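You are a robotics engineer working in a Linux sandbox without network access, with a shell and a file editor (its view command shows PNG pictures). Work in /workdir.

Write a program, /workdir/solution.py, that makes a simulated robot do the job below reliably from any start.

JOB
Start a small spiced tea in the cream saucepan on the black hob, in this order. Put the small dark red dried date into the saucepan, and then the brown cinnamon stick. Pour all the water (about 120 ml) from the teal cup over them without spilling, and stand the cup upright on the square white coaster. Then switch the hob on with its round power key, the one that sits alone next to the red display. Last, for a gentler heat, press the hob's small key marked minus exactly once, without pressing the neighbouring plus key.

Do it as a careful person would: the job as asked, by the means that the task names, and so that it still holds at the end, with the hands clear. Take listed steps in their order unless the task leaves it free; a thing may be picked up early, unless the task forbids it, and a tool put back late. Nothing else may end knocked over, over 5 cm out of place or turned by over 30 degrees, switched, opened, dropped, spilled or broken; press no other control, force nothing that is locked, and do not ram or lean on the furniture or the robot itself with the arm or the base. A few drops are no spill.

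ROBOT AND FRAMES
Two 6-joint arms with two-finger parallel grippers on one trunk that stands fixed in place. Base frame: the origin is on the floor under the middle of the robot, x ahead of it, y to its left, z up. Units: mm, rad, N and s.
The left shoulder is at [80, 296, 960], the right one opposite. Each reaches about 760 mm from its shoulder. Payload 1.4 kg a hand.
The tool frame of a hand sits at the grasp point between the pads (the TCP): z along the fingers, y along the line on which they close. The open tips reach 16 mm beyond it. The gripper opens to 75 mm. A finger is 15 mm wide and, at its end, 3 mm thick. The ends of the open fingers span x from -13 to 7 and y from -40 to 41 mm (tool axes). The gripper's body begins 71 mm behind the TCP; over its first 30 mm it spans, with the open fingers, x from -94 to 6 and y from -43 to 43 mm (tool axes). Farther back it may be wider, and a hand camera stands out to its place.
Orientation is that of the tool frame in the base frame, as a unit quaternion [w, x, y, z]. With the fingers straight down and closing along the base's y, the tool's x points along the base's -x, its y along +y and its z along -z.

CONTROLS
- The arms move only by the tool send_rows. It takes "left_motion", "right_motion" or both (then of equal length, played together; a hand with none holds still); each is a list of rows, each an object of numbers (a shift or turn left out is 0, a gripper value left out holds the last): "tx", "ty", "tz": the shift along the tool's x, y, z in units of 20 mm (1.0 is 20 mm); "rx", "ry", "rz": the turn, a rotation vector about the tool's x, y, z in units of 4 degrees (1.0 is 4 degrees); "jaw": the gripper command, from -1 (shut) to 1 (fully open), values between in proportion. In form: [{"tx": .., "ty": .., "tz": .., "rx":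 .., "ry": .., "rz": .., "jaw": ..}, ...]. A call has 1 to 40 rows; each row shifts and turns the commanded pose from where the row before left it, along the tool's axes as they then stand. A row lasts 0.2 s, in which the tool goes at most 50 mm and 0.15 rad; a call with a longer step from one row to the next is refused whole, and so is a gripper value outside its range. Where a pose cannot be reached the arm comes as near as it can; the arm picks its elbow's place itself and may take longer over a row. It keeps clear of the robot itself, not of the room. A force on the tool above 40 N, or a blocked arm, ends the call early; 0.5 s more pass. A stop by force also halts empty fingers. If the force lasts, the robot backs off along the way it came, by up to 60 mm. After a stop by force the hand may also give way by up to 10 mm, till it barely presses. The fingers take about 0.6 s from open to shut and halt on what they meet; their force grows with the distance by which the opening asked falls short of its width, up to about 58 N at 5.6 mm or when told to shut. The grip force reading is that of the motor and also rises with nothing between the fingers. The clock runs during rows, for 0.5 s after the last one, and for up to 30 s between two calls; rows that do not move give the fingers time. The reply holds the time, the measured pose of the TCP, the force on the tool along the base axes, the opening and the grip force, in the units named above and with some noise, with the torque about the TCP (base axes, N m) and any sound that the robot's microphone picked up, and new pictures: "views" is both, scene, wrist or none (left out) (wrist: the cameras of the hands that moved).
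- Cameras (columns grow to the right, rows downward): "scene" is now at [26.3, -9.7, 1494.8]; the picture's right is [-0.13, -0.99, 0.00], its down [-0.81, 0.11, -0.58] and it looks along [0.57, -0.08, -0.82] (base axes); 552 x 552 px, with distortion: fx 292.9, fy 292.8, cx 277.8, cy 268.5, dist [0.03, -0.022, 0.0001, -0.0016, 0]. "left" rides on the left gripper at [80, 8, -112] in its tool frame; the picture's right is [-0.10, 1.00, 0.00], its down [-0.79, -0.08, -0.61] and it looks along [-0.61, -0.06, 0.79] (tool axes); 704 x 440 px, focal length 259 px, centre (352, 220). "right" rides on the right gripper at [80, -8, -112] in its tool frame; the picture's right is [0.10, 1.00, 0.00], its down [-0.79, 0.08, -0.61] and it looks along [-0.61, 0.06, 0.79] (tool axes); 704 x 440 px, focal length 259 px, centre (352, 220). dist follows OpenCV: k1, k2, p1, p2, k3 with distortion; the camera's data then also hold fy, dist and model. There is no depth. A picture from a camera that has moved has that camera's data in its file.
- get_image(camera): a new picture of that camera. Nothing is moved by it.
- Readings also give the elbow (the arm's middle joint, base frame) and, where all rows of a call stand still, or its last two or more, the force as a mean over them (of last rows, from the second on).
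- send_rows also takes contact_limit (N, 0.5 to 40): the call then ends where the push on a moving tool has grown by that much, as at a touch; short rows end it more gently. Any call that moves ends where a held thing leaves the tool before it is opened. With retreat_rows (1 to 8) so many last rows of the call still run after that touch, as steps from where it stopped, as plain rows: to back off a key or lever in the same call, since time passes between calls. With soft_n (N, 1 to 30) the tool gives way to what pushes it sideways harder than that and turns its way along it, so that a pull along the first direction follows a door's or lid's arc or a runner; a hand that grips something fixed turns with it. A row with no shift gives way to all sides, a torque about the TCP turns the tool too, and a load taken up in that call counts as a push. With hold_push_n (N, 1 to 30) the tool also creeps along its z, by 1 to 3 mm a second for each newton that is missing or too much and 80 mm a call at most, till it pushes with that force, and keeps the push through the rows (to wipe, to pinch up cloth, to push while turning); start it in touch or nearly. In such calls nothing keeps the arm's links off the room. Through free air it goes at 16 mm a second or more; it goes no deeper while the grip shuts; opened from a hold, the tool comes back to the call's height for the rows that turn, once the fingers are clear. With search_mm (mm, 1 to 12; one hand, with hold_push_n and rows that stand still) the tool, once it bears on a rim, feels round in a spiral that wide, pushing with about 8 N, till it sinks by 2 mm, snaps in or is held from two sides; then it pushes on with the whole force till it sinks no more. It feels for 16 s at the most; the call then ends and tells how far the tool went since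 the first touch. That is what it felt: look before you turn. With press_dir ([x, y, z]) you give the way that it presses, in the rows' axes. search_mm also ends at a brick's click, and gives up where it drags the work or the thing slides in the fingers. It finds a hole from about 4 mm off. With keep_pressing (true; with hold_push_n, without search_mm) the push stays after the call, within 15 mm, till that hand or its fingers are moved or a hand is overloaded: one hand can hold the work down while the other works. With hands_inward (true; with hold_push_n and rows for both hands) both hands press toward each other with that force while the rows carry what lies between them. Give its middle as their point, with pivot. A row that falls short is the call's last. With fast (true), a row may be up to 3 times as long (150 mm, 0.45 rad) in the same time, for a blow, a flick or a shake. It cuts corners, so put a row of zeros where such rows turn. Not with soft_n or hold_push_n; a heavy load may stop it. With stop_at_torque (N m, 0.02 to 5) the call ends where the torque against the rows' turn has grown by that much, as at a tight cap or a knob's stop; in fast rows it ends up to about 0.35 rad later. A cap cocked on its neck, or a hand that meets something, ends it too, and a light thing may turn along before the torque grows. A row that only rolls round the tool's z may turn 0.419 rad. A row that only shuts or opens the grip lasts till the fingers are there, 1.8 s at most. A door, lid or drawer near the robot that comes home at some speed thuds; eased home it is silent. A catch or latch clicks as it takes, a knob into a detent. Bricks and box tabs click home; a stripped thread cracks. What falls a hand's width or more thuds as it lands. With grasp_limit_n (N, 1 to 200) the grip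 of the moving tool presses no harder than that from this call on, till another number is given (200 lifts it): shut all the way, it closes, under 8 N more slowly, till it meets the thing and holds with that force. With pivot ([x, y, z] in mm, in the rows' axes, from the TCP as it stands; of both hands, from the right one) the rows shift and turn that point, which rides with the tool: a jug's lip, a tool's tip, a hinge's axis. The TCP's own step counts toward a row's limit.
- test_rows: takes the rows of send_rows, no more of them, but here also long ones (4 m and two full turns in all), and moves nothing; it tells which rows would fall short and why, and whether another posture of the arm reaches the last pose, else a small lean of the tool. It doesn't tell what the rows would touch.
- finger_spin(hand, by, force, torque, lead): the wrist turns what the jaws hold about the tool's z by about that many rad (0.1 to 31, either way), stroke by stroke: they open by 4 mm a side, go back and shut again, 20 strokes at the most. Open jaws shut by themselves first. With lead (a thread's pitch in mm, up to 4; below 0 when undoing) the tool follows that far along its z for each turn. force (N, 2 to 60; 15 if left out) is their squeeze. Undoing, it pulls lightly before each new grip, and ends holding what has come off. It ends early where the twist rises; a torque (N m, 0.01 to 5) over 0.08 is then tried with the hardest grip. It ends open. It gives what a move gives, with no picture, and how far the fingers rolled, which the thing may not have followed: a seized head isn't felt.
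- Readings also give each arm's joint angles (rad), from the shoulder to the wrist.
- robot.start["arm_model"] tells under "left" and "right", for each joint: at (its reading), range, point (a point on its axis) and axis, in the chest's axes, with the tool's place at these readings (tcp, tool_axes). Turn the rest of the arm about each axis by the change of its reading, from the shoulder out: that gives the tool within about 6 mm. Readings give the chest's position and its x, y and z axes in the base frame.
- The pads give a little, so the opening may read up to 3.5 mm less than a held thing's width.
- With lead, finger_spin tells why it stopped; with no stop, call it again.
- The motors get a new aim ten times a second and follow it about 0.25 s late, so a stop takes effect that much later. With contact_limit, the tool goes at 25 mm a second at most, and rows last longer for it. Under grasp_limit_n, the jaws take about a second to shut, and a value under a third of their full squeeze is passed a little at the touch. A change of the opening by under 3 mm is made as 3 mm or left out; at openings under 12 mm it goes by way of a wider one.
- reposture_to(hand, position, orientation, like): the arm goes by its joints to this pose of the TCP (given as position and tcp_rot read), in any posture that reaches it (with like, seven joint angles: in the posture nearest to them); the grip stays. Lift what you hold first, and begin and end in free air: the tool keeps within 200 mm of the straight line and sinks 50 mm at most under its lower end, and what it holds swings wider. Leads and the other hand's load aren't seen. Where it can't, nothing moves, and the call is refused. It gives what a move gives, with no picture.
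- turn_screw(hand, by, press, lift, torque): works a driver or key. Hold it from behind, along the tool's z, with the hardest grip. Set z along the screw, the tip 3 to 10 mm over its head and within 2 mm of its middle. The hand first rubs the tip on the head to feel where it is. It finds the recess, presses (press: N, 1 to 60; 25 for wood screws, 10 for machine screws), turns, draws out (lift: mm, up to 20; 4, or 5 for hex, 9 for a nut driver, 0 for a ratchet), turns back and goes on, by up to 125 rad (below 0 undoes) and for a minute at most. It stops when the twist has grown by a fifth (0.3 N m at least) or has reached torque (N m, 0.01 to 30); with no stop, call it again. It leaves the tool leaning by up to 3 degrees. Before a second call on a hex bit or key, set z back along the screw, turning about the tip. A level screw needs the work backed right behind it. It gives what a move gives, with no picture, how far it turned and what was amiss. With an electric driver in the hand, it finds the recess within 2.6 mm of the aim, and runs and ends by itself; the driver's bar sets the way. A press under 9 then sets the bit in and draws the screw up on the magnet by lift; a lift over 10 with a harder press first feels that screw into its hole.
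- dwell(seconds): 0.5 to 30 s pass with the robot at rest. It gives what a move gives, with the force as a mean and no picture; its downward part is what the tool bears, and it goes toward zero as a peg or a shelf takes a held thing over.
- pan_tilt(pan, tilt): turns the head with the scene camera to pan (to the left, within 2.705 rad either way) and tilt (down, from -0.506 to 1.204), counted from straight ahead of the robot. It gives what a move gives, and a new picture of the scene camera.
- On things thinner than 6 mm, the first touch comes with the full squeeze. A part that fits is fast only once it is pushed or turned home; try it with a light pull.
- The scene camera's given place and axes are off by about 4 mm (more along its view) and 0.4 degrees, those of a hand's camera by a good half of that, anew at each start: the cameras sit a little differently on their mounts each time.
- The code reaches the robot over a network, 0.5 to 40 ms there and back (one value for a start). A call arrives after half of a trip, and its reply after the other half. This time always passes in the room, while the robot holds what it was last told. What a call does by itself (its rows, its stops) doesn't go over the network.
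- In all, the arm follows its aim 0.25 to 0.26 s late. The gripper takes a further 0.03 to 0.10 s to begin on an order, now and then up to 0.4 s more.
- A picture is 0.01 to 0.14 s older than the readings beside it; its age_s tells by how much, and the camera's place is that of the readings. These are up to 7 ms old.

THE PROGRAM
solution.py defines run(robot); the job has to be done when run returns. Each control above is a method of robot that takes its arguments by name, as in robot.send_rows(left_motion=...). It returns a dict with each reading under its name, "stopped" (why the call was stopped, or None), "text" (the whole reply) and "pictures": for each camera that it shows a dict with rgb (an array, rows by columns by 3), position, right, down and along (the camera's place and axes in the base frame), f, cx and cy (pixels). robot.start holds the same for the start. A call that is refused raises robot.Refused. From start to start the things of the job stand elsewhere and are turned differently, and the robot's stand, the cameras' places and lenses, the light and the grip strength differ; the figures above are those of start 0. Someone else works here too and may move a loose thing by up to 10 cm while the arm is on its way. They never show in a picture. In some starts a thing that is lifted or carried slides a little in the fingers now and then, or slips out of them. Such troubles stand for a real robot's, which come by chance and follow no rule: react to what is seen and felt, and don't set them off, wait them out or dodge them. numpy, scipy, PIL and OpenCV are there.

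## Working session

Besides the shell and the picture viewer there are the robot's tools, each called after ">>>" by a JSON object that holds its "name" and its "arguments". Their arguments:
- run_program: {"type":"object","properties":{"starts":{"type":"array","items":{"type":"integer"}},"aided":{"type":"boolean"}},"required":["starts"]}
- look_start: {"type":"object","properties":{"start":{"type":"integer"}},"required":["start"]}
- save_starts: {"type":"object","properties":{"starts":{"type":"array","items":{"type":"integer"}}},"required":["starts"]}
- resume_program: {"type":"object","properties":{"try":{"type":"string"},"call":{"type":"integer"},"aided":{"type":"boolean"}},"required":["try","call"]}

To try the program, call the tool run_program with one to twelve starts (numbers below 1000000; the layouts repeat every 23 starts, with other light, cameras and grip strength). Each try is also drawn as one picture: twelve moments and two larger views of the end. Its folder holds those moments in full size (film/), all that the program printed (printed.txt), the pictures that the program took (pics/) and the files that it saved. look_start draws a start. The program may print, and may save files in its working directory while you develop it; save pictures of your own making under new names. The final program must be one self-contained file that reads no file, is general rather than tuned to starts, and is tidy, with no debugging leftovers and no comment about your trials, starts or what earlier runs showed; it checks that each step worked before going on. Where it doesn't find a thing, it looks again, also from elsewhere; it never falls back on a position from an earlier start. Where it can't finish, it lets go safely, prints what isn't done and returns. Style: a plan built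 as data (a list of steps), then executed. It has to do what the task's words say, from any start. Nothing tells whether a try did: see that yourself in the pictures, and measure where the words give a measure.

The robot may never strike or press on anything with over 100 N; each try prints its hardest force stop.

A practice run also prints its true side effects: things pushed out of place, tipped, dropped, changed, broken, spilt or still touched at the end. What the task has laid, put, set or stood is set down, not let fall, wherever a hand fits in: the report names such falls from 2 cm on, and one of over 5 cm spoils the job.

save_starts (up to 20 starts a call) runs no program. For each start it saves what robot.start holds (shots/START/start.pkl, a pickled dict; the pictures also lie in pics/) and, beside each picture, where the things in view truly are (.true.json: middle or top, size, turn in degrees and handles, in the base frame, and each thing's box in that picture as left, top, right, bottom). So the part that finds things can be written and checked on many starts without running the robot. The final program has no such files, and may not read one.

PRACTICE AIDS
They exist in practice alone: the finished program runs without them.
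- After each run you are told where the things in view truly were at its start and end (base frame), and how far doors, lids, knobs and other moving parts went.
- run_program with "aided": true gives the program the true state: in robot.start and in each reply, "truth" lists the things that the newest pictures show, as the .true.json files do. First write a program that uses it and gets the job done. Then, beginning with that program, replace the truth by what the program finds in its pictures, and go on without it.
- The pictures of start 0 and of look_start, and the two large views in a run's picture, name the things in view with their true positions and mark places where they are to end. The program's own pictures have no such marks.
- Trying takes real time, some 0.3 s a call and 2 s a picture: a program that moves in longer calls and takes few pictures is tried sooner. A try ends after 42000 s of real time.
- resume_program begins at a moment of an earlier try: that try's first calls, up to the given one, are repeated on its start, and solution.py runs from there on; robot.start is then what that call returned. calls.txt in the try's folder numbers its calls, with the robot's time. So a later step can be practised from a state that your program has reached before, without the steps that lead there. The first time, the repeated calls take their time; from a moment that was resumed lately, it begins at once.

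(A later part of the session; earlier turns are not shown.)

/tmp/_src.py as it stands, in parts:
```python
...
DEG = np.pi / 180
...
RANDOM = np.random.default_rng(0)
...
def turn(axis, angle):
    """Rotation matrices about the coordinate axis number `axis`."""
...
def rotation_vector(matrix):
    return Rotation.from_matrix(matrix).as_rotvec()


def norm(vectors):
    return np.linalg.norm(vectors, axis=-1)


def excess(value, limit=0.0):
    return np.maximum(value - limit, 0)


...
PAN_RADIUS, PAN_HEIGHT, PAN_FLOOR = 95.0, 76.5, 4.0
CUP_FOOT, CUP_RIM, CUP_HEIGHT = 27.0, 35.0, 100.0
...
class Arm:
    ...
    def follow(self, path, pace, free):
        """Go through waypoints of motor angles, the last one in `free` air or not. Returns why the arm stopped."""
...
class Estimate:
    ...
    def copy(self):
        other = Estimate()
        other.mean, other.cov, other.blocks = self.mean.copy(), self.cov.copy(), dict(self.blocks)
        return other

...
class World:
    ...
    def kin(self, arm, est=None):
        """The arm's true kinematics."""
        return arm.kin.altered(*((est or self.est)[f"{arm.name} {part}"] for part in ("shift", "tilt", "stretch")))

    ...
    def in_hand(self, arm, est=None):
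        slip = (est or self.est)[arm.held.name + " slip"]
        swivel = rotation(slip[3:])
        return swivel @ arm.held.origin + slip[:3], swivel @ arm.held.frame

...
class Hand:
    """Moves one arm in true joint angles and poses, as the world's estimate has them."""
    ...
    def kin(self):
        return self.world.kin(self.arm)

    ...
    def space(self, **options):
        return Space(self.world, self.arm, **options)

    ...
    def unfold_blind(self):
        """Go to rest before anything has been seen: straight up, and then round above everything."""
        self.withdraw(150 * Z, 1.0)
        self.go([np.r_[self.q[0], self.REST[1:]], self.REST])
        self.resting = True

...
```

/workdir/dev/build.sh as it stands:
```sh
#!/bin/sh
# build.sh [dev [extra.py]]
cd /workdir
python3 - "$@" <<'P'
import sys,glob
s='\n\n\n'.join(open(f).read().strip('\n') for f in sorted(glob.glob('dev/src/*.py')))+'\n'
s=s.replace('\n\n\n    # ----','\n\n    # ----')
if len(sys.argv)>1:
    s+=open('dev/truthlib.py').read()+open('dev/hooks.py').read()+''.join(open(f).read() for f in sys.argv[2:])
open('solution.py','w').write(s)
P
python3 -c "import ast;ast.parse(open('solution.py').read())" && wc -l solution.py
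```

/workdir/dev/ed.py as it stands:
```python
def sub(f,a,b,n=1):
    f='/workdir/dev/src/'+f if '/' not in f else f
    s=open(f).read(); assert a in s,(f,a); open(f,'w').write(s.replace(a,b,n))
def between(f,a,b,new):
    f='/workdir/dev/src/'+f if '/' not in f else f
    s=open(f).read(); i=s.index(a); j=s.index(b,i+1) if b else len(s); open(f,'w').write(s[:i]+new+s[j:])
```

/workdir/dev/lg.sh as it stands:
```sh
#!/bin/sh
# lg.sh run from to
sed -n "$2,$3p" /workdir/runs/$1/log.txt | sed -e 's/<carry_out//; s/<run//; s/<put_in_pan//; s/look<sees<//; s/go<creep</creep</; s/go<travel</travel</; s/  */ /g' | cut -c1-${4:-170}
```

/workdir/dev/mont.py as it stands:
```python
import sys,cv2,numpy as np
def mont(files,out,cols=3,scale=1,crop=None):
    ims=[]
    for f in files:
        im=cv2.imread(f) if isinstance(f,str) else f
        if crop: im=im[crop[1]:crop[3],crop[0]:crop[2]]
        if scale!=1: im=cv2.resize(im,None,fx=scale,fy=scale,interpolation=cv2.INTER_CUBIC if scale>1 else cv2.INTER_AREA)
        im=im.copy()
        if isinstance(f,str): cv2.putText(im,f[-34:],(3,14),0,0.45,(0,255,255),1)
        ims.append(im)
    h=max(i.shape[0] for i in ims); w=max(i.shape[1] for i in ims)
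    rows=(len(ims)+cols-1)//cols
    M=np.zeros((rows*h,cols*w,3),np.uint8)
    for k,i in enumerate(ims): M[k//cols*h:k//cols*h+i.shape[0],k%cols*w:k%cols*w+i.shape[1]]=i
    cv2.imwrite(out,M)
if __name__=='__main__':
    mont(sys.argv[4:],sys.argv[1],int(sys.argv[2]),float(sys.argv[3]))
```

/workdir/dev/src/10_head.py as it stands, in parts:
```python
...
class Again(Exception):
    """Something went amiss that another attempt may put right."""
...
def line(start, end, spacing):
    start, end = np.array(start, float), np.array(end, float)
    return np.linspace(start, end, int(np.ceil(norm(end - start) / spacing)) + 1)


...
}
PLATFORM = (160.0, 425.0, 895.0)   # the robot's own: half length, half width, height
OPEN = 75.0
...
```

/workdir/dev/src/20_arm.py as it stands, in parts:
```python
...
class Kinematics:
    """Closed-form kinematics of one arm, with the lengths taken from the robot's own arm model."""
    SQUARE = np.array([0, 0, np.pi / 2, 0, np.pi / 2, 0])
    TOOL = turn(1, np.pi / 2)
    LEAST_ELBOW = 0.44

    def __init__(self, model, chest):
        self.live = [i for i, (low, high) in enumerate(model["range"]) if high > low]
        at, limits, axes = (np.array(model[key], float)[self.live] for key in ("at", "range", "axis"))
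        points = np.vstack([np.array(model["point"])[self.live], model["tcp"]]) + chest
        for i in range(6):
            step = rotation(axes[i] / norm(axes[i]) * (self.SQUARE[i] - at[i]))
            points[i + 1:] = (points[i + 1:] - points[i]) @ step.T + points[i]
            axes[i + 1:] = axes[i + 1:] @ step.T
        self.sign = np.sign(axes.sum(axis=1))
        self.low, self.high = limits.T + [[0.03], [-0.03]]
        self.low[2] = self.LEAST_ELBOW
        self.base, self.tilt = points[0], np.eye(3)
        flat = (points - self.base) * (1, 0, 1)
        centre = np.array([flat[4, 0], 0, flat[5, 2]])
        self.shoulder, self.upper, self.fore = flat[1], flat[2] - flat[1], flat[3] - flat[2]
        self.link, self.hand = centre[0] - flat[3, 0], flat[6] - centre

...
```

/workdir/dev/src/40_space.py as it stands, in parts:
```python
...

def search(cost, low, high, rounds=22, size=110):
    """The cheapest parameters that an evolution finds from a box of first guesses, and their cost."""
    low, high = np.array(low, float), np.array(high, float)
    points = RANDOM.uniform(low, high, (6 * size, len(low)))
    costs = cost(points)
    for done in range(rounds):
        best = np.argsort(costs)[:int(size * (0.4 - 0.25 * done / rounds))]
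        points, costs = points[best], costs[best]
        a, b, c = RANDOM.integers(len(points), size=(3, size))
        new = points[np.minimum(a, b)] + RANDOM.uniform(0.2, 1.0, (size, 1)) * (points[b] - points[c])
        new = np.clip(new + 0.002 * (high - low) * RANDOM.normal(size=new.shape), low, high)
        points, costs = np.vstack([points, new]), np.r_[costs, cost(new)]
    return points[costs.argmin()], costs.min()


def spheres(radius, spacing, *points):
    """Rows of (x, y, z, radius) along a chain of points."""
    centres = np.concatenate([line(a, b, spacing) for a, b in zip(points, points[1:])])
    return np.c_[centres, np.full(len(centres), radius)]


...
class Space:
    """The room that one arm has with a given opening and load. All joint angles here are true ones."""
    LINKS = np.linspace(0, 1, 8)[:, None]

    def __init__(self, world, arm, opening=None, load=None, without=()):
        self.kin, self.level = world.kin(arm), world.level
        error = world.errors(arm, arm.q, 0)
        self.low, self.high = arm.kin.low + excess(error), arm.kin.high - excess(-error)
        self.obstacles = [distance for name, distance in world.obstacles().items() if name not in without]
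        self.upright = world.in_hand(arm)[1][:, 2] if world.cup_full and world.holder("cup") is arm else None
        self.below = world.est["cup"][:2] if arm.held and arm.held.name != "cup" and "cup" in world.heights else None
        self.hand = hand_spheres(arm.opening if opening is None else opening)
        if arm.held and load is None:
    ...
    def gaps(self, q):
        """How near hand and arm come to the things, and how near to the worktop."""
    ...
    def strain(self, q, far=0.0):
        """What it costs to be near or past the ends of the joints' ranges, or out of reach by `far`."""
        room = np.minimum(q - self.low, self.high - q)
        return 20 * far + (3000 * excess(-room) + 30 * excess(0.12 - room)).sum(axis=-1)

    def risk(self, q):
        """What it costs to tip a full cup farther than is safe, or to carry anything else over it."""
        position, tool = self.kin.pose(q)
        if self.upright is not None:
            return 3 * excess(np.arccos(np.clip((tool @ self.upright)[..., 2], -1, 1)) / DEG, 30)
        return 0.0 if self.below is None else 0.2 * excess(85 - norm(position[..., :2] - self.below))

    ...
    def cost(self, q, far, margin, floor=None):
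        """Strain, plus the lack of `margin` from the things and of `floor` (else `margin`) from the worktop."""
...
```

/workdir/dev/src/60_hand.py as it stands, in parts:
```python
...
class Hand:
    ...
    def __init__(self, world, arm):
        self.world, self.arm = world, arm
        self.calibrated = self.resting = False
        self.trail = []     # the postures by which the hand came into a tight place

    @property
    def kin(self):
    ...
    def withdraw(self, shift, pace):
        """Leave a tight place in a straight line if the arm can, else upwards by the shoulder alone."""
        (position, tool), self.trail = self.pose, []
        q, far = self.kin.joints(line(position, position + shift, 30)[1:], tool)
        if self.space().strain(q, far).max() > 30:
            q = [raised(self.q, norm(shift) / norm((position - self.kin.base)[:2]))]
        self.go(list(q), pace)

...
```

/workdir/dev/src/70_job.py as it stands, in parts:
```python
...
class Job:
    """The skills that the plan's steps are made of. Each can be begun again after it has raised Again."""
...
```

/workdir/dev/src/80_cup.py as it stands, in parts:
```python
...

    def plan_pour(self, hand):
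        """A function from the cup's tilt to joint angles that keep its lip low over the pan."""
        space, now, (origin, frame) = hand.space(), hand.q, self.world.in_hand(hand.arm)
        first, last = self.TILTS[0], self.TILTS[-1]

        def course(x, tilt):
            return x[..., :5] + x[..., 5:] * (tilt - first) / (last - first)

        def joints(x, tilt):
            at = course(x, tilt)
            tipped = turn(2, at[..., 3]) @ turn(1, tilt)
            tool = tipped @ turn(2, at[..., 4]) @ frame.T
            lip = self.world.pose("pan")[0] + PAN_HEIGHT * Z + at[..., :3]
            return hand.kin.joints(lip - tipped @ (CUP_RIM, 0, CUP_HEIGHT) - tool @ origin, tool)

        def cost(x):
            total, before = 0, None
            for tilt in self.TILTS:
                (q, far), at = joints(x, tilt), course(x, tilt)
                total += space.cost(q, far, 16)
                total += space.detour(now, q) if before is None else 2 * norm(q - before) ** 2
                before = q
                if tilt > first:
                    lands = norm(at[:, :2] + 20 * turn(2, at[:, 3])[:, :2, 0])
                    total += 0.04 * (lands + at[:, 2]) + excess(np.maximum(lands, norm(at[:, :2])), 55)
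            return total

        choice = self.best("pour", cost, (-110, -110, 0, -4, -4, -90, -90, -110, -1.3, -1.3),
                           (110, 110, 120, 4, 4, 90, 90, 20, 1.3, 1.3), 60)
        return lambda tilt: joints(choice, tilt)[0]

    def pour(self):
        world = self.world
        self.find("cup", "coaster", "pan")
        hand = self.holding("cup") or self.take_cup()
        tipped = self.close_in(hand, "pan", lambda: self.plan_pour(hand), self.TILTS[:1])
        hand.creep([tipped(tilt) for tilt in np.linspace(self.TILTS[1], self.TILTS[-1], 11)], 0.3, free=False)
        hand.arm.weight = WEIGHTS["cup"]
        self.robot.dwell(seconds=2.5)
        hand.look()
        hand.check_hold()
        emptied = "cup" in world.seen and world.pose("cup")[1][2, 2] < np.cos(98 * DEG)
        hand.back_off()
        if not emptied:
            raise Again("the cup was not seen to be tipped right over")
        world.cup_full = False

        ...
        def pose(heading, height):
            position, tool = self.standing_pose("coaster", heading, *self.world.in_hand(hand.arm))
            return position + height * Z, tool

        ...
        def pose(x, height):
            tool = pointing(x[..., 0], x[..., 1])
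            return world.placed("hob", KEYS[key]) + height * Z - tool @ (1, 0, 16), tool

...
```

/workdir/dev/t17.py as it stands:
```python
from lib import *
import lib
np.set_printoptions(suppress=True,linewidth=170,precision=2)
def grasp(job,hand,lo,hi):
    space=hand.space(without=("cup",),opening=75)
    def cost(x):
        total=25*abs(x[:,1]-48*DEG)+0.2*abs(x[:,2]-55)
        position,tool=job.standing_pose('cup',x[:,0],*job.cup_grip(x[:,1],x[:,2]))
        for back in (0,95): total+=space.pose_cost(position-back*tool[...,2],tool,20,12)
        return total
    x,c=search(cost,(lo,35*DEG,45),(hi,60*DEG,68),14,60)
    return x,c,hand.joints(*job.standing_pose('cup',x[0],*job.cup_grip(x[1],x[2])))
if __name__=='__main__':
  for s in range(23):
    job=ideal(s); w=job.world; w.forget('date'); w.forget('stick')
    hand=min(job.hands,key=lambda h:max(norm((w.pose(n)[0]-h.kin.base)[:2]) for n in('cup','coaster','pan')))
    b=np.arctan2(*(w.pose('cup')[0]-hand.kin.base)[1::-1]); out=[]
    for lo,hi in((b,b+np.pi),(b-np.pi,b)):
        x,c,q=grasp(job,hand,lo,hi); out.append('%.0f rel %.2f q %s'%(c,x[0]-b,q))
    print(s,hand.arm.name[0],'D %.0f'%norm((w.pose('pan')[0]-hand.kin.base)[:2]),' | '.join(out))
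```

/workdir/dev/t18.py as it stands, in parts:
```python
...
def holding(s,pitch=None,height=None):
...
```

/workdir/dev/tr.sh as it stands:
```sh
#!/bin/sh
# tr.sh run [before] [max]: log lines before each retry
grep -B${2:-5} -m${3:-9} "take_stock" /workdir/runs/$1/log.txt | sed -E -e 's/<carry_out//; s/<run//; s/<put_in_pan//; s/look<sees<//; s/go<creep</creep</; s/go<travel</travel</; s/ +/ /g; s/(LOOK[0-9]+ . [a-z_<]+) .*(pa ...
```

```bash
cd /workdir/dev; python3 - <<'E'
from ed import *
between('40_space.py','def search(cost','def spheres','''def evolve(points, costs, done, low, high, size):
    """Keep the cheapest points, the fewer the more is `done` (0 to 1), and breed `size` new ones from them."""
    best = np.argsort(costs)[:int(size * (0.4 - 0.25 * done))]
    a, b, c = best[RANDOM.integers(len(best), size=(3, size))]
    parents = points[np.where(costs[a] < costs[b], a, b)]
    new = parents + RANDOM.uniform(0.2, 1.0, (size, 1)) * (points[b] - points[c])
    return best, np.clip(new + 0.002 * np.subtract(high, low) * RANDOM.normal(size=new.shape), low, high)


def search(cost, low, high, rounds=22, size=110):
    """The cheapest parameters that an evolution finds from a box of first guesses, and their cost."""
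    points = RANDOM.uniform(low, high, (6 * size, len(low)))
    costs = cost(points)
    for done in np.arange(rounds) / rounds:
        best, new = evolve(points, costs, done, low, high, size)
        points, costs = np.vstack([points[best], new]), np.r_[costs[best], cost(new)]
    return points[costs.argmin()], costs.min()


def search_chain(rate, stages, low, high, rounds=24, size=130):
    """As `search`, for a chain of postures. `rate(points, stage)` gives their joint angles and costs."""
    def rated(points, stage):
        return np.column_stack([*rate(points, stage), points])

    tables = [rated(RANDOM.uniform(low, high, (60 * size, len(low))), stage) for stage in stages]
    tables = [table[np.argsort(table[:, 6])[:3 * size]] for table in tables]
    for done in np.arange(rounds + 1) / rounds:
        links = [4 * norm(a[:, None, :6] - b[:, :6]) ** 2 for a, b in zip(tables, tables[1:])]
        before, after = [tables[0][:, 6]], [0.0]
        for link, table in zip(links, tables[1:]):
            before.append((before[-1][:, None] + link).min(axis=0) + table[:, 6])
        for link, table in zip(links[::-1], tables[:0:-1]):
            after.insert(0, (link + table[:, 6] + after[0]).min(axis=1))
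        totals = [a + b for a, b in zip(before, after)]
        chain = np.array([table[total.argmin(), 7:] for table, total in zip(tables, totals)])
        for i, stage in enumerate(stages):
            best, new = evolve(tables[i][:, 7:], totals[i], done, low, high, size)
            tables[i] = np.vstack([tables[i][best], rated(new, stage)])
    return chain, totals[0].min()


''')
between('80_cup.py','    def plan_pour','    def pour','''    def plan_pour(self, hand):
        """A function from the cup's tilt to joint angles that keep its lip low over the pan."""
        space, now, (origin, frame) = hand.space(), hand.q, self.world.in_hand(hand.arm)
        side = np.sign(hand.q[5] * hand.kin.sign[5])

        def joints(x, tilt):
            tipped = turn(2, x[..., 3]) @ turn(1, tilt)
            tool = tipped @ turn(2, x[..., 4]) @ frame.T
            lip = self.world.pose("pan")[0] + PAN_HEIGHT * Z + x[..., :3]
            return hand.kin.joints(lip - tipped @ (CUP_RIM, 0, CUP_HEIGHT) - tool @ origin, tool)

        def rate(x, tilt):
            q, far = joints(x, tilt)
            if tilt == self.TILTS[0]:
                return q, space.cost(q, far, 25) + 3 * norm(q - now) ** 2
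            lands = norm(x[:, :2] + 20 * turn(2, x[:, 3])[:, :2, 0])
            return q, (space.cost(q, far, 16) + 0.04 * (lands + x[:, 2]) + excess(np.maximum(lands, norm(x[:, :2])), 55))

        chain, least = search_chain(rate, self.TILTS, (-150, -150, 0, -4, -self.SPIN), (100, 100, 130, 4, self.SPIN))
        self.dbg = chain, least
        chain[:, 3] = np.unwrap(chain[:, 3])
        return lambda tilt: joints(np.array([np.interp(tilt, self.TILTS, values) for values in chain.T]), tilt)[0]

''')
E
cat > t19.py <<'E'
from t18 import *
Job.SPIN=float(sys.argv[1]); V=sys.argv[2]=='v'
for s in map(int,sys.argv[3:]):
    job,hand=holding(s); b=np.arctan2(*(job.world.pose('pan')[0]-hand.kin.base)[1::-1]); rs=[]
    for k in range(3):
        t=time.time(); f=job.plan_pour(hand); rs.append((job.dbg[1],job.dbg[0],f)); t=time.time()-t
    print(s,hand.q,'%.1fs'%t,np.array([r[0] for r in rs]))
    c,ch,f=min(rs,key=lambda r:r[0])
    if V:
      for t,x in zip(job.TILTS,ch):
        y=x.copy(); y[:3]=(y[:3]@turn(2,b)).round(); y[3]=(y[3]-b+np.pi)%(2*np.pi)-np.pi
        print('   ',y,f(t),'%.0f'%hand.space().gaps(f(t))[0])
E
(python3 t19.py 1.9 v 0 16 > /tmp/a.txt &  python3 t19.py 1.9 v 2 17 > /tmp/b.txt; wait); cat /tmp/a.txt /tmp/b.txt
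```

```text
0 [ 0.61  0.81  1.55  0.71  2.3  -1.69] 1.4s [11.25 11.17 11.79]
    [-94.    68.    81.     2.37   0.32] [ 0.55  0.85  1.14  0.57  2.   -1.82] 25
    [-19.   22.   49.    2.1   0.4] [ 0.55  1.01  0.93  0.46  1.7  -1.84] 16
    [  8.   -18.    40.     1.99   0.48] [ 0.56  1.06  0.84  0.39  1.48 -1.68] 16
    [  7.   -19.    23.     1.91   0.71] [ 0.49  1.05  0.82  0.43  1.2  -1.46] 16
    [  6.   -17.     0.     1.9    0.92] [ 0.4   1.1   0.78  0.4   0.92 -1.23] 16
    [  5.   -19.    24.     1.85   1.05] [ 0.32  1.11  0.73  0.34  0.61 -1.02] 16
16 [ 0.62  0.96  1.25  0.94  2.3  -1.55] 1.3s [16.47 16.72 16.58]
    [-127.     21.    109.      2.47    1.74] [ 0.58  0.99  0.81  0.7   2.06 -1.85] 25
    [-41.    -4.    72.     2.24   1.72] [ 0.55  1.22  0.57  0.45  1.76 -1.95] 16
    [ -1.   -23.    52.     2.07   1.71] [ 0.51  1.29  0.57  0.19  1.48 -1.89] 19
    [ 11.   -17.    30.     2.14   1.79] [ 0.49  1.34  0.57 -0.01  1.45 -1.62] 16
    [ 14.   -14.    11.     2.31   1.9 ] [ 0.49  1.39  0.58 -0.21  1.56 -1.3 ] 16
    [ 16.   -12.    36.     2.51   1.9 ] [ 0.51  1.4   0.58 -0.44  1.76 -1.12] 16
2 [ 0.52  1.04  1.1   0.82  2.28 -1.84] 1.3s [17.53 52.69 53.41]
    [-96.    36.    89.     2.74   1.9 ] [ 0.62  1.1   0.77  0.57  2.17 -1.91] 25
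    [-38.   -16.    76.     2.58   1.9 ] [ 0.66  1.27  0.56  0.33  2.03 -1.93] 17
    [  5.   -18.    64.     2.43   1.9 ] [ 0.62  1.34  0.56  0.01  1.8  -1.91] 16
    [ 16.   -12.    50.     2.48   1.9 ] [ 0.61  1.41  0.57 -0.28  1.81 -1.76] 16
    [ 17.   -12.    40.     2.52   1.9 ] [ 0.61  1.48  0.59 -0.58  1.85 -1.63] 16
    [ 21.   -19.    41.     2.44   1.9 ] [ 0.6   1.54  0.58 -0.84  1.79 -1.48] 17
17 [ 0.84  0.57  1.98  0.73  2.29 -1.36] 2.5s [8.34 9.04 9.58]
    [-28.    96.    26.    -1.24   0.03] [ 0.39  0.45  1.79  0.86  1.83 -1.42] 27
    [-6.   35.   44.   -1.46  0.03] [ 0.11  0.39  1.67  0.97  1.56 -1.45] 16
    [-1.   21.   26.   -1.57 -0.02] [-0.05  0.41  1.63  0.97  1.27 -1.44] 16
    [ 2.   20.    7.   -1.64 -0.11] [-0.19  0.47  1.59  0.99  0.98 -1.44] 16
    [ 3.   20.    0.   -1.7  -0.13] [-0.32  0.49  1.63  0.98  0.7  -1.51] 26
    [ 5.   19.   18.   -1.81 -0.15] [-0.44  0.49  1.65  1.    0.42 -1.53] 16
```

```bash
cd /workdir/dev; python3 - <<'E'
from ed import *
sub('80_cup.py','''        side = np.sign(hand.q[5] * hand.kin.sign[5])
''','')
between('80_cup.py','        def rate(x','        chain, least','''        def rate(x, tilt):
            q, far = joints(x, tilt)
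            total = space.cost(q, far, 20) + 400 * excess(abs(q[:, 5] - now[5]), 1.6)
            if tilt == self.TILTS[0]:
                return q, total + 3 * norm(q - now) ** 2
            lands = norm(x[:, :2] + 20 * turn(2, x[:, 3])[:, :2, 0])
            return q, total + 0.04 * (lands + x[:, 2]) + excess(np.maximum(lands, norm(x[:, :2])), 55)

''')
E
(python3 t19.py 1.9 v 2 > /tmp/a.txt; python3 t19.py 1.9 n 0 4 5 7 8 9 10 >> /tmp/a.txt &  python3 t19.py 1.9 n 11 15 16 17 19 21 > /tmp/b.txt; wait); cat /tmp/a.txt /tmp/b.txt
```

```text
2 [ 0.52  1.04  1.1   0.82  2.28 -1.84] 1.4s [18.19 21.62 21.51]
    [-96.    49.    87.     2.76   1.9 ] [ 0.59  1.11  0.77  0.56  2.17 -1.91] 22
    [-38.   -15.    80.     2.58   1.9 ] [ 0.66  1.26  0.57  0.33  2.03 -1.93] 21
    [  4.   -14.    69.     2.44   1.9 ] [ 0.62  1.32  0.58  0.02  1.81 -1.91] 21
    [ 16.   -13.    55.     2.48   1.9 ] [ 0.61  1.4   0.57 -0.27  1.81 -1.76] 20
    [ 17.   -12.    44.     2.53   1.9 ] [ 0.61  1.48  0.58 -0.57  1.85 -1.63] 21
    [ 17.   -12.    46.     2.51   1.9 ] [ 0.6   1.54  0.57 -0.83  1.86 -1.5 ] 20
0 [ 0.61  0.81  1.55  0.71  2.3  -1.69] 1.4s [12.41 12.61 12.51]
4 [ 0.56  0.99  1.19  0.98  2.3  -1.55] 1.4s [16.43 21.43 16.43]
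5 [ 0.47  0.81  1.53  0.77  2.3  -1.62] 1.5s [13.51 13.38 13.07]
7 [ 0.32  0.71  1.72  0.52  2.28 -1.85] 1.7s [12.4  12.1  12.19]
8 [ 0.47  0.73  1.69  0.94  2.28 -1.24] 1.5s [76.39 57.22 76.97]
9 [ 0.5   0.81  1.56  0.48  2.25 -2.03] 1.6s [12.18 12.18 12.44]
10 [ 0.5   0.9   1.38  1.08  2.28 -1.26] 1.6s [16.11 15.91 16.93]
11 [ 0.51  1.09  1.    0.94  2.3  -1.74] 1.4s [13.12 13.67 13.19]
15 [ 0.53  0.75  1.66  0.57  2.29 -1.82] 1.9s [13.49 13.16 13.12]
16 [ 0.62  0.85  1.46  0.71  2.3  -1.75] 1.4s [22.3  18.03 18.42]
17 [ 0.84  0.6   1.93  0.79  2.29 -1.31] 2.8s [ 9.87 10.41 10.43]
19 [ 0.44  0.85  1.47  0.62  2.28 -1.88] 1.4s [115.79 205.53 191.61]
21 [ 0.34  0.8   1.56  0.67  2.3  -1.74] 1.5s [18.09 18.17 18.27]
```

```bash
cd /workdir/dev; (python3 t19.py 1.9 v 8 19 > /tmp/a.txt &  python3 t19.py 2.3 v 8 19 5 > /tmp/b.txt; wait); cat /tmp/a.txt /tmp/b.txt
```

```text
8 [ 0.46  0.79  1.6   1.04  2.26 -1.15] 1.5s [63.06 64.1  51.62]
    [-96.    67.   107.    -2.81   1.9 ] [ 0.53  0.95  1.05  0.69  2.52 -1.59] 20
    [-20.    23.    79.    -2.91   1.9 ] [ 0.59  1.25  0.69  0.33  2.59 -1.78] 22
    [-35.    18.    62.    -2.68   1.9 ] [ 0.6   1.4   0.57  0.1   2.87 -1.74] 20
    [-35.    -6.     7.    -2.97  -1.9 ] [0.28 1.14 0.56 0.77 1.3  0.42] 21
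    [12.    2.   24.    3.12 -1.82] [0.25 1.15 0.57 0.51 1.09 0.33] 20
    [18.   -9.   28.    2.69 -1.88] [0.22 1.16 0.64 0.32 0.68 0.06] 20
19 [ 0.44  0.87  1.42  0.67  2.29 -1.83] 1.4s [251.48 124.32 129.57]
    [-109.     13.     99.     -2.78    1.89] [ 0.56  1.07  0.93  0.49  2.54 -1.91] 20
    [-73.   14.  104.   -2.7   1.9] [ 0.55  1.33  0.55  0.27  2.7  -2.03] 20
    [-29.   -20.   113.     1.43   1.64] [ 0.22  1.57  0.56 -1.27  0.16 -1.92] 22
    [ -2.   -18.   106.     1.43   1.88] [ 0.25  1.55  0.63 -1.32  0.39 -1.62] 20
    [  8.   -17.   129.     1.54   1.9 ] [ 0.29  1.55  0.6  -1.38  0.69 -1.44] 20
    [-38.   -18.     0.     2.52  -1.9 ] [ 0.23  1.14  0.72  0.31  0.78 -0.23] 25
8 [ 0.46  0.79  1.6   1.04  2.26 -1.15] 1.5s [17.41 17.47 17.4 ]
    [-97.    59.    86.     2.93   2.3 ] [ 0.56  0.81  1.29  0.49  2.28 -1.66] 20
    [ 10.   -14.    86.     2.53   2.3 ] [ 0.62  0.95  1.12  0.11  2.01 -1.91] 21
    [ 16.   -13.    66.     2.56   2.3 ] [ 0.61  0.96  1.27 -0.27  1.98 -1.8 ] 20
    [18.   -9.   51.    2.68  2.3 ] [ 0.61  1.03  1.3  -0.58  2.07 -1.67] 20
    [18.   -8.   40.    2.74  2.3 ] [ 0.61  1.12  1.32 -0.92  2.12 -1.6 ] 20
    [19.   -8.   46.    2.76  2.3 ] [ 0.61  1.19  1.28 -1.21  2.16 -1.56] 21
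19 [ 0.44  0.87  1.42  0.67  2.29 -1.83] 1.3s [27.9  28.1  27.51]
    [-91.    38.    96.     3.04   2.3 ] [ 0.52  1.04  0.92  0.47  2.31 -1.91] 21
    [-35.    -8.   102.     2.95   2.3 ] [ 0.58  1.27  0.56  0.3   2.29 -1.95] 21
    [-32.    16.    79.     3.09   2.3 ] [ 0.55  1.37  0.56 -0.06  2.41 -1.92] 20
    [ 19.   -10.    77.     2.72   2.3 ] [ 0.54  1.43  0.6  -0.47  2.04 -1.97] 20
    [18.   -9.   61.    2.67  2.3 ] [ 0.53  1.51  0.62 -0.81  1.98 -1.88] 20
    [  9.  -19.   50.    2.6   2.3] [ 0.54  1.61  0.59 -1.09  1.96 -1.77] 20
5 [ 0.47  0.81  1.53  0.77  2.3  -1.62] 1.5s [13.43 13.1  13.18]
    [-103.     57.     77.      2.39   -0.36] [ 0.49  0.89  1.09  0.57  2.01 -1.83] 20
    [-18.    18.    60.     2.15  -0.37] [ 0.48  1.07  0.84  0.41  1.7  -1.91] 20
    [ 10.   -21.    48.     2.    -0.27] [ 0.49  1.12  0.75  0.34  1.47 -1.75] 20
    [  9.   -18.    29.     2.02  -0.05] [ 0.44  1.12  0.74  0.32  1.31 -1.44] 20
    [  9.   -18.     8.     2.06   0.2 ] [ 0.37  1.15  0.71  0.29  1.1  -1.11] 20
    [  9.   -18.    28.     2.05   0.4 ] [ 0.28  1.14  0.69  0.21  0.82 -0.84] 20
```

```bash
cd /workdir/dev; python3 - <<'E'
from ed import *
sub('80_cup.py','''self.world.in_hand(hand.arm)

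        def joints(x, tilt):''','''self.world.in_hand(hand.arm)
        frame = frame @ turn(2, np.arctan2(frame[2, 1], frame[2, 0]))

        def joints(x, tilt):''')
E
(python3 t19.py 3.2 v 0 16 > /tmp/a.txt &  python3 t19.py 1.9 v 0 16 > /tmp/b.txt; wait); cat /tmp/a.txt /tmp/b.txt
```

```text
0 [ 0.61  0.81  1.55  0.71  2.3  -1.69] 1.5s [12.4  12.96 12.36]
    [-96.    54.    76.     2.39  -1.24] [ 0.57  0.85  1.15  0.56  2.02 -1.8 ] 21
    [-19.    23.    55.     2.13  -1.17] [ 0.55  1.    0.93  0.44  1.71 -1.84] 20
    [ 10.   -21.    47.     1.96  -1.08] [ 0.56  1.04  0.86  0.38  1.45 -1.71] 20
    [  6.   -19.    27.     1.9   -0.83] [ 0.49  1.05  0.81  0.44  1.19 -1.47] 20
    [  6.   -18.     7.     1.88  -0.64] [ 0.4   1.09  0.78  0.41  0.91 -1.24] 20
    [  6.   -19.    28.     1.85  -0.5 ] [ 0.32  1.1   0.75  0.32  0.62 -1.01] 20
16 [ 0.62  0.96  1.25  0.94  2.3  -1.55] 1.4s [18.02 16.9  16.88]
    [-125.    -44.     37.      2.09   -1.1 ] [ 0.69  1.08  0.85  0.68  1.96 -1.79] 20
    [-41.    -2.    75.     2.2   -1.39] [ 0.54  1.21  0.57  0.47  1.74 -1.96] 20
    [  0.   -23.    53.     2.03  -1.41] [ 0.5   1.28  0.56  0.21  1.44 -1.9 ] 20
    [  8.   -18.    33.     2.01  -1.25] [ 0.46  1.3   0.57  0.11  1.3  -1.61] 20
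    [  7.   -16.    11.     2.02  -1.  ] [ 0.41  1.3   0.58  0.07  1.15 -1.26] 20
    [ 10.  -18.   32.    2.1  -0.8] [ 0.36  1.27  0.58 -0.03  1.04 -0.9 ] 20
0 [ 0.61  0.81  1.55  0.71  2.3  -1.69] 1.7s [12.42 12.77 12.79]
    [-89.    48.    81.     2.35  -1.26] [ 0.58  0.85  1.15  0.54  2.   -1.85] 26
    [-10.     4.    73.     2.12  -1.26] [ 0.58  0.99  0.93  0.4   1.71 -1.9 ] 20
    [  8.   -22.    47.     1.93  -1.07] [ 0.56  1.02  0.88  0.39  1.43 -1.73] 20
    [  6.   -19.    27.     1.87  -0.85] [ 0.48  1.03  0.86  0.41  1.16 -1.5 ] 20
    [  6.   -19.     7.     1.84  -0.67] [ 0.4   1.07  0.82  0.39  0.88 -1.29] 20
    [  5.   -20.    28.     1.8   -0.55] [ 0.32  1.08  0.78  0.3   0.59 -1.07] 20
16 [ 0.62  0.96  1.25  0.94  2.3  -1.55] 1.4s [17.88 17.33 17.26]
    [-125.    -43.     31.      2.08   -1.08] [ 0.68  1.09  0.85  0.69  1.96 -1.78] 20
    [-42.    -6.    80.     2.18  -1.38] [ 0.54  1.19  0.57  0.49  1.73 -1.96] 20
    [ -3.   -27.    54.     2.04  -1.4 ] [ 0.51  1.27  0.57  0.23  1.46 -1.89] 22
    [  8.   -20.    34.     1.99  -1.24] [ 0.46  1.29  0.56  0.13  1.29 -1.61] 22
    [  8.   -18.    12.     2.    -1.02] [ 0.41  1.3   0.59  0.05  1.13 -1.28] 20
    [ 10.   -17.    33.     2.07  -0.8 ] [ 0.36  1.27  0.58 -0.02  1.01 -0.91] 20
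```

```bash
cd /workdir; dev/lg.sh 015_start7 112 156 200; dev/tr.sh 015_start6 8
```

```text
 116.8 l go<withdraw<take_cup 5 [519 286 847] w61.0 g54 F [ 1 -1 -4] 
 at [523 288 841] off [-0.1 -0. -1.8] 0.4deg gap 35/48 q [ 0.34 0.72 1.69 0.63 2.28 -1.73]
 cup true [523.0, 293.0, 837.0] tilt 1 est [523. 289. 836.] tilt 0
LOOK20 l look<take_cup<pour z-1.9 dat 1,-6/0 sti? 1,-2/1 coa? 0,-4/0 pan -1,-4 hob? 0,-5/-0 shift [ 0. 0.1 -0. ] cup slip [ 0 -1 0 0 0 0]
 search best<plan_pour<close_in cost 32.5 2.6s
 search route<travel<close_in cost 48.1 [ 0.62 0.47 1.69 1.47 1.18 -0.01] 2.4s
 search route<travel<close_in cost 10.6 2.6s
 133.9 l travel<close_in 40 [303 148 885] w61.0 g55 F [-4 1 -2] 
 142.4 l travel<close_in 40 [612 109 962] w61.0 g55 F [-12 2 -5] 
 144.2 l travel<close_in 5 [648 119 917] w61.0 g55 F [-15 3 -4] 
 at [648 123 906] off [-0.6 1. 1.3] 0.2deg gap 26/108 q [0.16 1.08 0.6 1.09 1.33 1.85]
 cup true [648.0, 127.0, 903.0] tilt 28 est [649. 124. 902.] tilt 29
LOOK21 l close_in z-2.1 dat? 1,-6/0 sti? 2,-2/1 coa 0,-4/0 pan -1,-4 hob? 1,-5/-0 shift [ 0.2 -0.1 0.2] cup slip [0 1 0 0 0 0]
 153.5 l creep<pour 39 [668 101 901] w60.7 g53 F [ 4 -3 0] 
 at [673 108 888] off [ 0.7 -0.4 -2. ] 0.8deg gap 18/91 q [0.53 1.25 0.58 0.75 2.78 1.56]
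 cup true [676.0, 114.0, 887.0] tilt 108 est [675. 112. 888.] tilt 109
LOOK22 l look<pour z-2.1 dat? 1,-6/0 sti? 2,-2/1 coa? 0,-4/0 pan? -1,-4 hob? 1,-5/-0 shift [ 0.2 -0.1 0.2] cup slip [0 1 0 0 0 0]
 162.9 l go<back_off<pour 25 [650 121 920] w60.7 g53 F [ 6 -1 1] 
 at [649 121 908] off [ 0.4 -1.4 2. ] 0.2deg gap 27/109 q [0.17 1.09 0.59 1.09 1.33 1.85]
 cup true [648.0, 126.0, 904.0] tilt 28 est [649. 123. 902.] tilt 28
LOOK23 s take_stock z-2.1 dat 2,-6/-1 sti? 2,-2/1 coa 0,-4/0 pan -1,-4 hob 1,-5/-0 cup slip [0 1 0 0 1 0]
 search best<plan_pour<close_in cost 38.3 2.4s
 search route<travel<close_in cost 69.8 [0.95 0.7 1.23 1.47 1.26 0.4 ] 2.0s
 search route<travel<close_in cost 42.0 2.3s
 cup true [648.0, 126.0, 904.0] tilt 28 est [649. 124. 902.] tilt 29
LOOK24 s take_stock z-2.2 dat 2,-6/-3 sti? 2,-2/1 coa 0,-4/0 pan -1,-4 hob 1,-5/-0 cup slip [0 1 1 0 0 0]
 search best<plan_pour<close_in cost 40.8 2.3s
 search route<travel<close_in cost 75.8 [1.07 0.73 1.19 1.43 1.25 0.06] 2.0s
 search route<travel<close_in cost 62.7 2.2s
 cup true [648.0, 127.0, 904.0] tilt 28 est [649. 123. 901.] tilt 28
LOOK25 s take_stock z-2.3 dat 2,-6/-4 sti? 2,-2/1 coa 0,-4/0 pan -1,-4 hob 1,-5/-0 cup slip [0 1 1 0 0 0]
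 search best<plan_pour<close_in cost 14.3 2.2s
 search route<travel<close_in cost 2.0 [0.14 1. 0.48 1.42 1.15 1.75] 1.9s
 186.7 l travel<close_in 14 [676 137 933] w60.5 g53 F [-3 -1 -1] 
 at [675 138 918] off [-1.4 -0.7 -4.8] 0.5deg gap 17/118 q [0.12 1.07 0.64 0.95 1.29 1.9 ]
 cup true [676.0, 141.0, 917.0] tilt 28 est [677. 138. 914.] tilt 28
LOOK26 l close_in z-2.4 dat 1,-4/-2 sti? 2,-2/1 coa 0,-3/0 pan -1,-4 hob? 1,-4/-0 shift [ 1.2 -0.1 1. ] cup slip [0 1 0 0 0 0]
 196.2 l creep<pour 40 [706 145 963] w60.5 g52 F [ 8 -2 0] 
 199.0 l creep<pour 11 [701 144 964] w60.5 g52 F [0 1 1] 
 at [709 145 939] off [1.4 0.5 4.2] 0.5deg gap 21/142 q [ 0.31 0.79 1.47 -0.4 2.07 0.86]
 cup true [714.0, 149.0, 943.0] tilt 108 est [713. 148. 939.] tilt 108
LOOK27 l look<pour z-2.4 dat? 1,-4/-2 sti? 2,-2/1 coa? 0,-3/0 pan? -1,-4 hob? 1,-4/-0 shift [-0. -0. -0.] cup slip [1 1 0 0 1 0]
 208.5 l go<back_off<pour 25 [677 137 934] w60.5 g52 F [-9 0 -2] 
 at [677 137 920] off [ 0.4 -0.2 1.6] 0.2deg gap 20/122 q [0.13 1.08 0.62 0.95 1.29 1.9 ]
 cup true [677.0, 141.0, 918.0] tilt 27 est [678. 137. 917.] tilt 27
 cup true [316.0, 122.0, 851.0] tilt 1 est [314. 120. 849.] tilt 0
LOOK34 s sees<close_in<stand_cup pan hob cup slip [ 1 0 -2 0 0 0]
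 200.2 l creep<stand_cup 5 [308 108 810] w62.7 g56 F [0 1 2] 
 at [315 118 809] off [ 0.5 -0.2 2.2] 0.3deg gap 44/20 q [ 1.05 0.76 1.82 0.98 2.15 -0.9 ]
 201.5 l creep<stand_cup 4 [307 108 795] w62.7 g56 F [-1 2 5] 
 at [314 117 794] off [-0.2 -0.4 5.2] 0.4deg gap 42/5 q [ 1.06 0.81 1.82 0.95 2.16 -0.89]
 202.5 l grip<release<stand_cup 2 {'grasp_limit_n': 200} [308 107 791] w74.7 g0 F [0 1 2] 
 204.6 l go<withdraw<release 9 [278 56 856] w74.7 g0 F [ 0 4 -2] out of reach
LOOK35 s take_stock pan hob 
```

```bash
cd /workdir; python3 dev/mont.py view/m.jpg 2 1 runs/015_start7/v22.jpg runs/015_start7/v27.jpg runs/015_start6/v33.jpg runs/015_start6/v35.jpg
```

```text
(no output)
```

View /workdir/view/m.jpg

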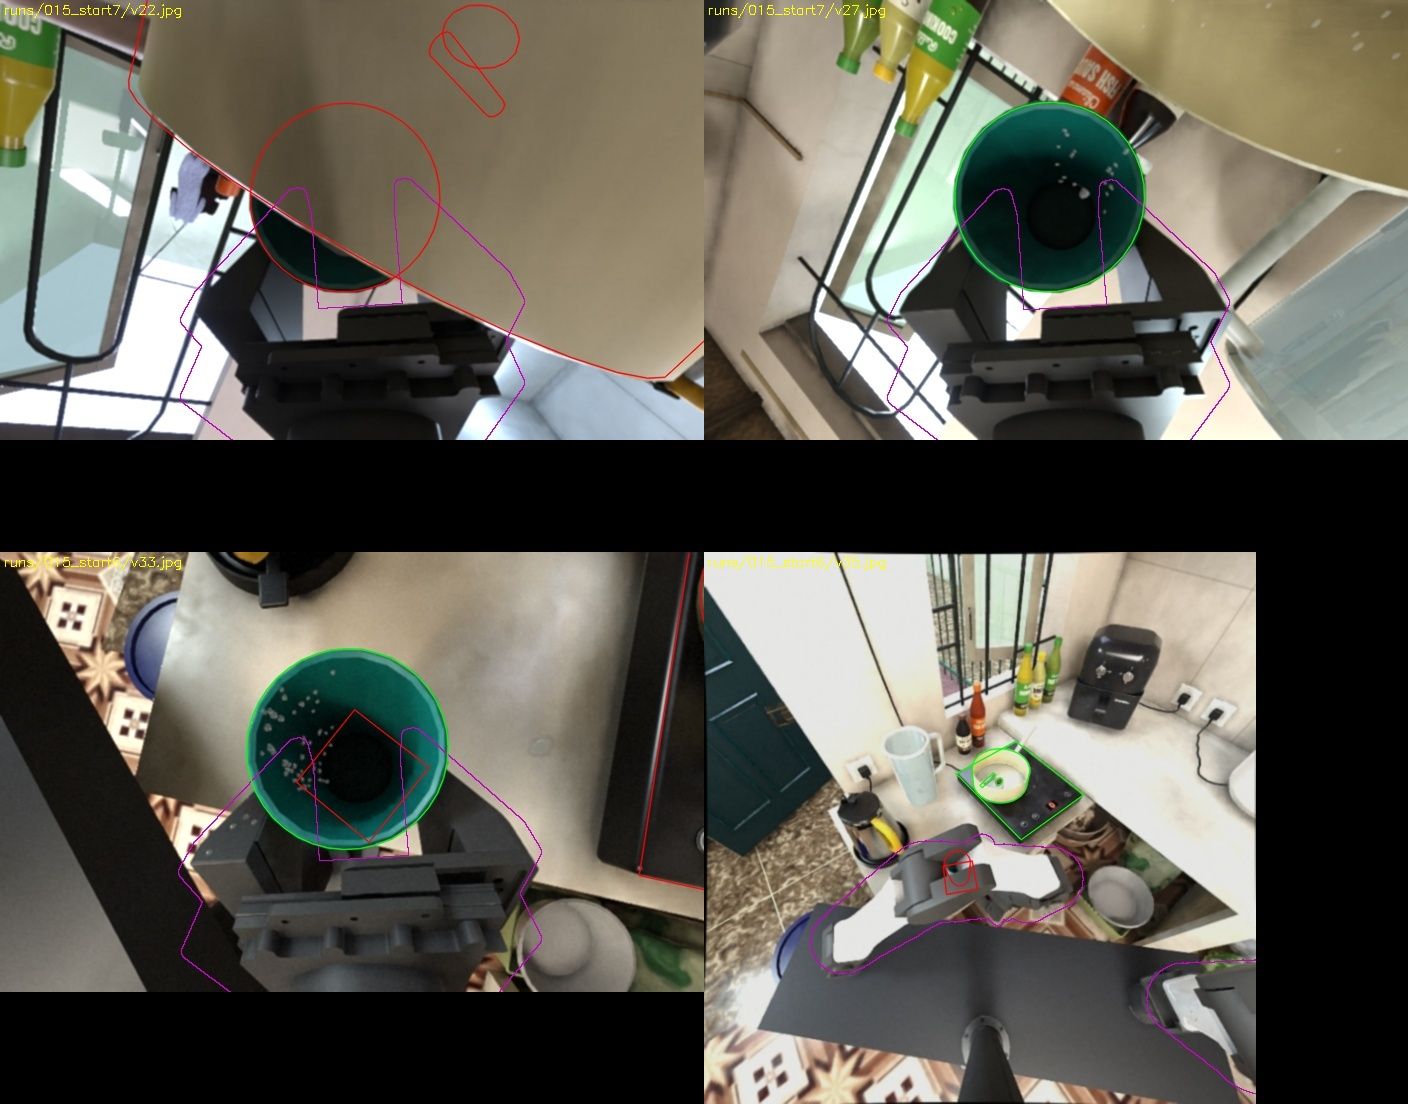

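```bash
cd /workdir; ls runs/015_start6 | head -80 | tr '\n' ' '; grep -n "out of reach" -r runs/015_start6/*.txt | cut -c1-300 | head; cat > dev/x_self.py <<'E'

def run(robot):
    job=Job(robot); h=job.hands[0]; a=h.arm
    for x in job.hands: x.unfold_blind()
    np.set_printoptions(precision=2,suppress=True)
    def probe(p,R,tag):
        p0,R0=a.kin.pose(a.aim); r=np.r_[R0.T@(p-p0)/20,rotation_vector(R0.T@R)/(4*DEG)]
        t=robot.test_rows(left_motion=[dict(zip(("tx","ty","tz","rx","ry","rz"),r.tolist()))])['text']
        q=a.kin.joints(p,R)[0]; print(tag,p.round(),q,'wrist',np.round(a.kin.chain(q)[0][2]),'centre',np.round(a.kin.chain(q)[0][3]),t[:330].replace('\n',' '))
    q=np.array([1.06,0.81,1.82,0.95,2.16,-0.89]); p,R=a.kin.pose(q)
    a.follow([np.r_[q[0],Hand.REST[1:]],a.kin.joints(p+150*Z,R)[0]],1,True)
    for back in (60,80,100,130): probe(p-back*R[:,2],R,'back%d'%back)
E
dev/build.sh dev dev/x_self.py
```

```text
calls.txt film film.png log.txt looks.pkl pics printed.txt solution.py start.pkl v01.jpg v02.jpg v03.jpg v04.jpg v05.jpg v06.jpg v07.jpg v08.jpg v09.jpg v10.jpg v11.jpg v12.jpg v13.jpg v14.jpg v15.jpg v16.jpg v17.jpg v18.jpg v19.jpg v20.jpg v21.jpg v22.jpg v23.jpg v24.jpg v25.jpg v26.jpg v27.jpg v28.jpg v29.jpg v30.jpg v31.jpg v32.jpg v33.jpg v34.jpg v35.jpg v36.jpg v37.jpg v38.jpg v39.jpg v40.jpg v41.jpg v42.jpg v43.jpg v44.jpg v45.jpg runs/015_start6/log.txt:169:  204.6 l go<withdraw<release 9  [278  56 856] w74.7 g0 F [ 0  4 -2] out of reach
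runs/015_start6/printed.txt:1:Trying again to stand the cup on the coaster: the left arm was stopped: out of reach.
1844 solution.py
```

>>> {"name": "run_program", "arguments": {"starts": [6], "aided": true}}

```text
start 6: the program ran to its end; ended at 19 s after 9 calls; force stops 0; side effects: none; picture: runs/016_start6/film.png
truly, at the start (base frame, mm): dried jujube middle [389.0, 18.0, 749.0], turned -157.0 degrees; saucepan middle [726.0, 3.0, 832.0], turned -25.0 degrees; cinnamon quill middle [453.0, 57.0, 746.0], turned 116.0 degrees; tooth mug middle [491.0, 209.0, 790.0], turned 177.0 degrees; blank coaster middle [314.0, 120.0, 742.0], turned -72.0 degrees; hob power key middle [636.0, -198.0, 788.0], slid to -0.0 (shut 0.0, open 2.0); hob minus key middle [495.0, -57.0, 788.0], slid to -0.0 (shut 0.0, open 2.0); hob plus key middle [530.0, -92.0, 788.0], slid to -0.0 (shut 0.0, open 2.0); kettle switch middle [339.0, 294.0, 778.0], turned to 0.0 degrees (shut 0.0, open 14.0); electric kettle middle [378.0, 360.0, 848.0], turned -120.0 degrees; kettle lid middle [390.0, 381.0, 944.0], turned to -0.0 degrees (shut 0.0, open 82.0); kettle base middle [392.0, 385.0, 751.0], turned -120.0 degrees; water jug middle [635.0, 298.0, 860.0], turned -45.0 degrees; chopstick middle [385.0, 223.0, 607.0], turned 45.0 degrees; chopstick middle [400.0, 209.0, 607.0], turned 45.0 degrees; chopstick middle [414.0, 194.0, 607.0], turned 45.0 degrees
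truly, at the end (base frame, mm): dried jujube middle [389.0, 18.0, 749.0], turned -157.0 degrees; saucepan middle [726.0, 3.0, 832.0], turned -25.0 degrees; cinnamon quill middle [453.0, 57.0, 746.0], turned 116.0 degrees; tooth mug middle [491.0, 209.0, 790.0], turned 177.0 degrees; blank coaster middle [314.0, 120.0, 742.0], turned -72.0 degrees; hob power key middle [636.0, -198.0, 788.0], slid to -0.0 (shut 0.0, open 2.0); hob minus key middle [495.0, -57.0, 788.0], slid to -0.0 (shut 0.0, open 2.0); hob plus key middle [530.0, -92.0, 788.0], slid to -0.0 (shut 0.0, open 2.0); kettle switch middle [339.0, 294.0, 778.0], turned to 0.0 degrees (shut 0.0, open 14.0); kettle lid middle [390.0, 381.0, 944.0], turned to -0.0 degrees (shut 0.0, open 82.0); electric kettle middle [378.0, 360.0, 848.0], turned -120.0 degrees; kettle base middle [392.0, 385.0, 751.0], turned -120.0 degrees; kitchen desk cutlery tray middle [467.0, 120.0, 609.0], slid to -0.0 (shut 0.0, open 257.0); water jug middle [635.0, 298.0, 860.0], turned -45.0 degrees; induction hob middle [665.0, -28.0, 764.0], turned -45.0 degrees
truly, parts that move: hob power key slides from 0 (shut) to 2 (open) mm: -0 at the start, -0 to -0 on the way, -0 at the end; hob minus key slides from 0 (shut) to 2 (open) mm: -0 at the start, -0 to -0 on the way, -0 at the end; hob plus key slides from 0 (shut) to 2 (open) mm: -0 at the start, -0 to -0 on the way, -0 at the end; kettle switch turns from 0 (shut) to 14 (open) degrees: 0 at the start, 0 to 0 on the way, 0 at the end; kettle lid turns from 0 (shut) to 82 (open) degrees: -0 at the start, -0 to -0 on the way, -0 at the end; kitchen desk cutlery tray slides from 0 (shut) to 257 (open) mm: -0 at the start, -0 to -0 on the way, -0 at the end
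back60 [282.  83. 840.] [ 1.15  0.78  1.66  1.2   2.12 -0.8 ] wrist [ 228.  -73. 1001.] centre [214. -42. 936.] every row is in reach
back80 [276.  72. 855.] [ 1.18  0.77  1.59  1.28  2.11 -0.77] wrist [ 221.  -86. 1016.] centre [207. -53. 951.] every row is in reach
back100 [269.  60. 870.] [ 1.2   0.78  1.52  1.36  2.09 -0.74] wrist [ 214.  -99. 1030.] centre [201. -65. 966.] left hand would fall short: row 1 (row 1: the arm would meet the robot's body; short by 6.0 mm and 0.0 rad; no clear posture reaches the last pose from here; it does with the tool turned by [-0.227, 0.122, 0.0] rad about the base axes)
back130 [260.  43. 893.] [ 1.24  0.79  1.4   1.49  2.08 -0.7 ] wrist [ 204. -118. 1052.] centre [192. -82. 989.] every row is in reach
```

```bash
cd /workdir/dev; python3 - <<'E'
from ed import *
sub('10_head.py','PLATFORM = (160.0, 425.0, 895.0)','PLATFORM = (172.0, 425.0, 902.0)')
sub('20_arm.py','''    LEAST_ELBOW = 0.44
''','''    USED = np.array([[-1.7, -0.8, 0.44, -9, -9, -9], [1.8, 9, 9, 9, 9, 9]])     # not backwards, never stretched
''')
sub('20_arm.py','''        self.low, self.high = limits.T + [[0.03], [-0.03]]
        self.low[2] = self.LEAST_ELBOW
''','''        self.low, self.high = np.clip(limits.T + [[0.03], [-0.03]], *self.USED)
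''')
sub('40_space.py','''    LINKS = np.linspace(0, 1, 8)[:, None]
''','''    LINKS = np.linspace(0, 1, 8)[:, None]
    EASY = np.array([0.12, 0.12, 0.35, 0.12, 0.12, 0.12])   # the room that a joint would like before its ends
''')
sub('40_space.py','''(3000 * excess(-room) + 30 * excess(0.12 - room)).sum(axis=-1)''','''(3000 * excess(-room) + 4 * excess(1 - room / self.EASY)).sum(axis=-1)''')
sub('40_space.py','''    def risk(self, q):''','''    def reaches(self, q):
        return self.strain(q).max() < 45

    def risk(self, q):''')
sub('60_hand.py','''        self.resting = False
        for _ in range(3):''','''        self.resting = False
        if not self.space().reaches(np.array(path)):
            raise Again(f"the {self.arm.name} arm does not reach far enough")
        for _ in range(3):''')
sub('60_hand.py','''        q, far = self.kin.joints(line(position, position + shift, 30)[1:], tool)
        if self.space().strain(q, far).max() > 30:
''','''        q = self.joints(line(position, position + shift, 30)[1:], tool)
        if not self.space().reaches(q):
''')
sub('80_cup.py','''(-150, -150, 0, -4, -self.SPIN), (100, 100, 130, 4, self.SPIN))
        self.dbg = chain, least
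''','''(-150, -150, 0, -4, -1.7), (100, 100, 130, 4, 1.7))
''')
E
grep -n "best(" src/*.py
```

```text
src/70_job.py:131:    def best(self, what, cost, low, high, rounds=22):
src/70_job.py:177:        choice = self.best(f"take the {name}", cost, (-1.6, -0.9, -0.45, -far, -7, 0), (4.7, 0.9, 0.45, far, 7, 1), 30)
src/70_job.py:209:        choice = self.best(f"put the {name} into the pan", cost,
src/80_cup.py:31:            heading, _, pitch, height = self.best("take the cup", cost,
src/80_cup.py:99:        heading, = self.best("stand the cup on the coaster", cost, [-np.pi], [np.pi], 6)
src/80_cup.py:137:        choice = self.best(f"press the {key} key", cost, (-2.5, 0.2), (2.5, 0.8), 10)
```

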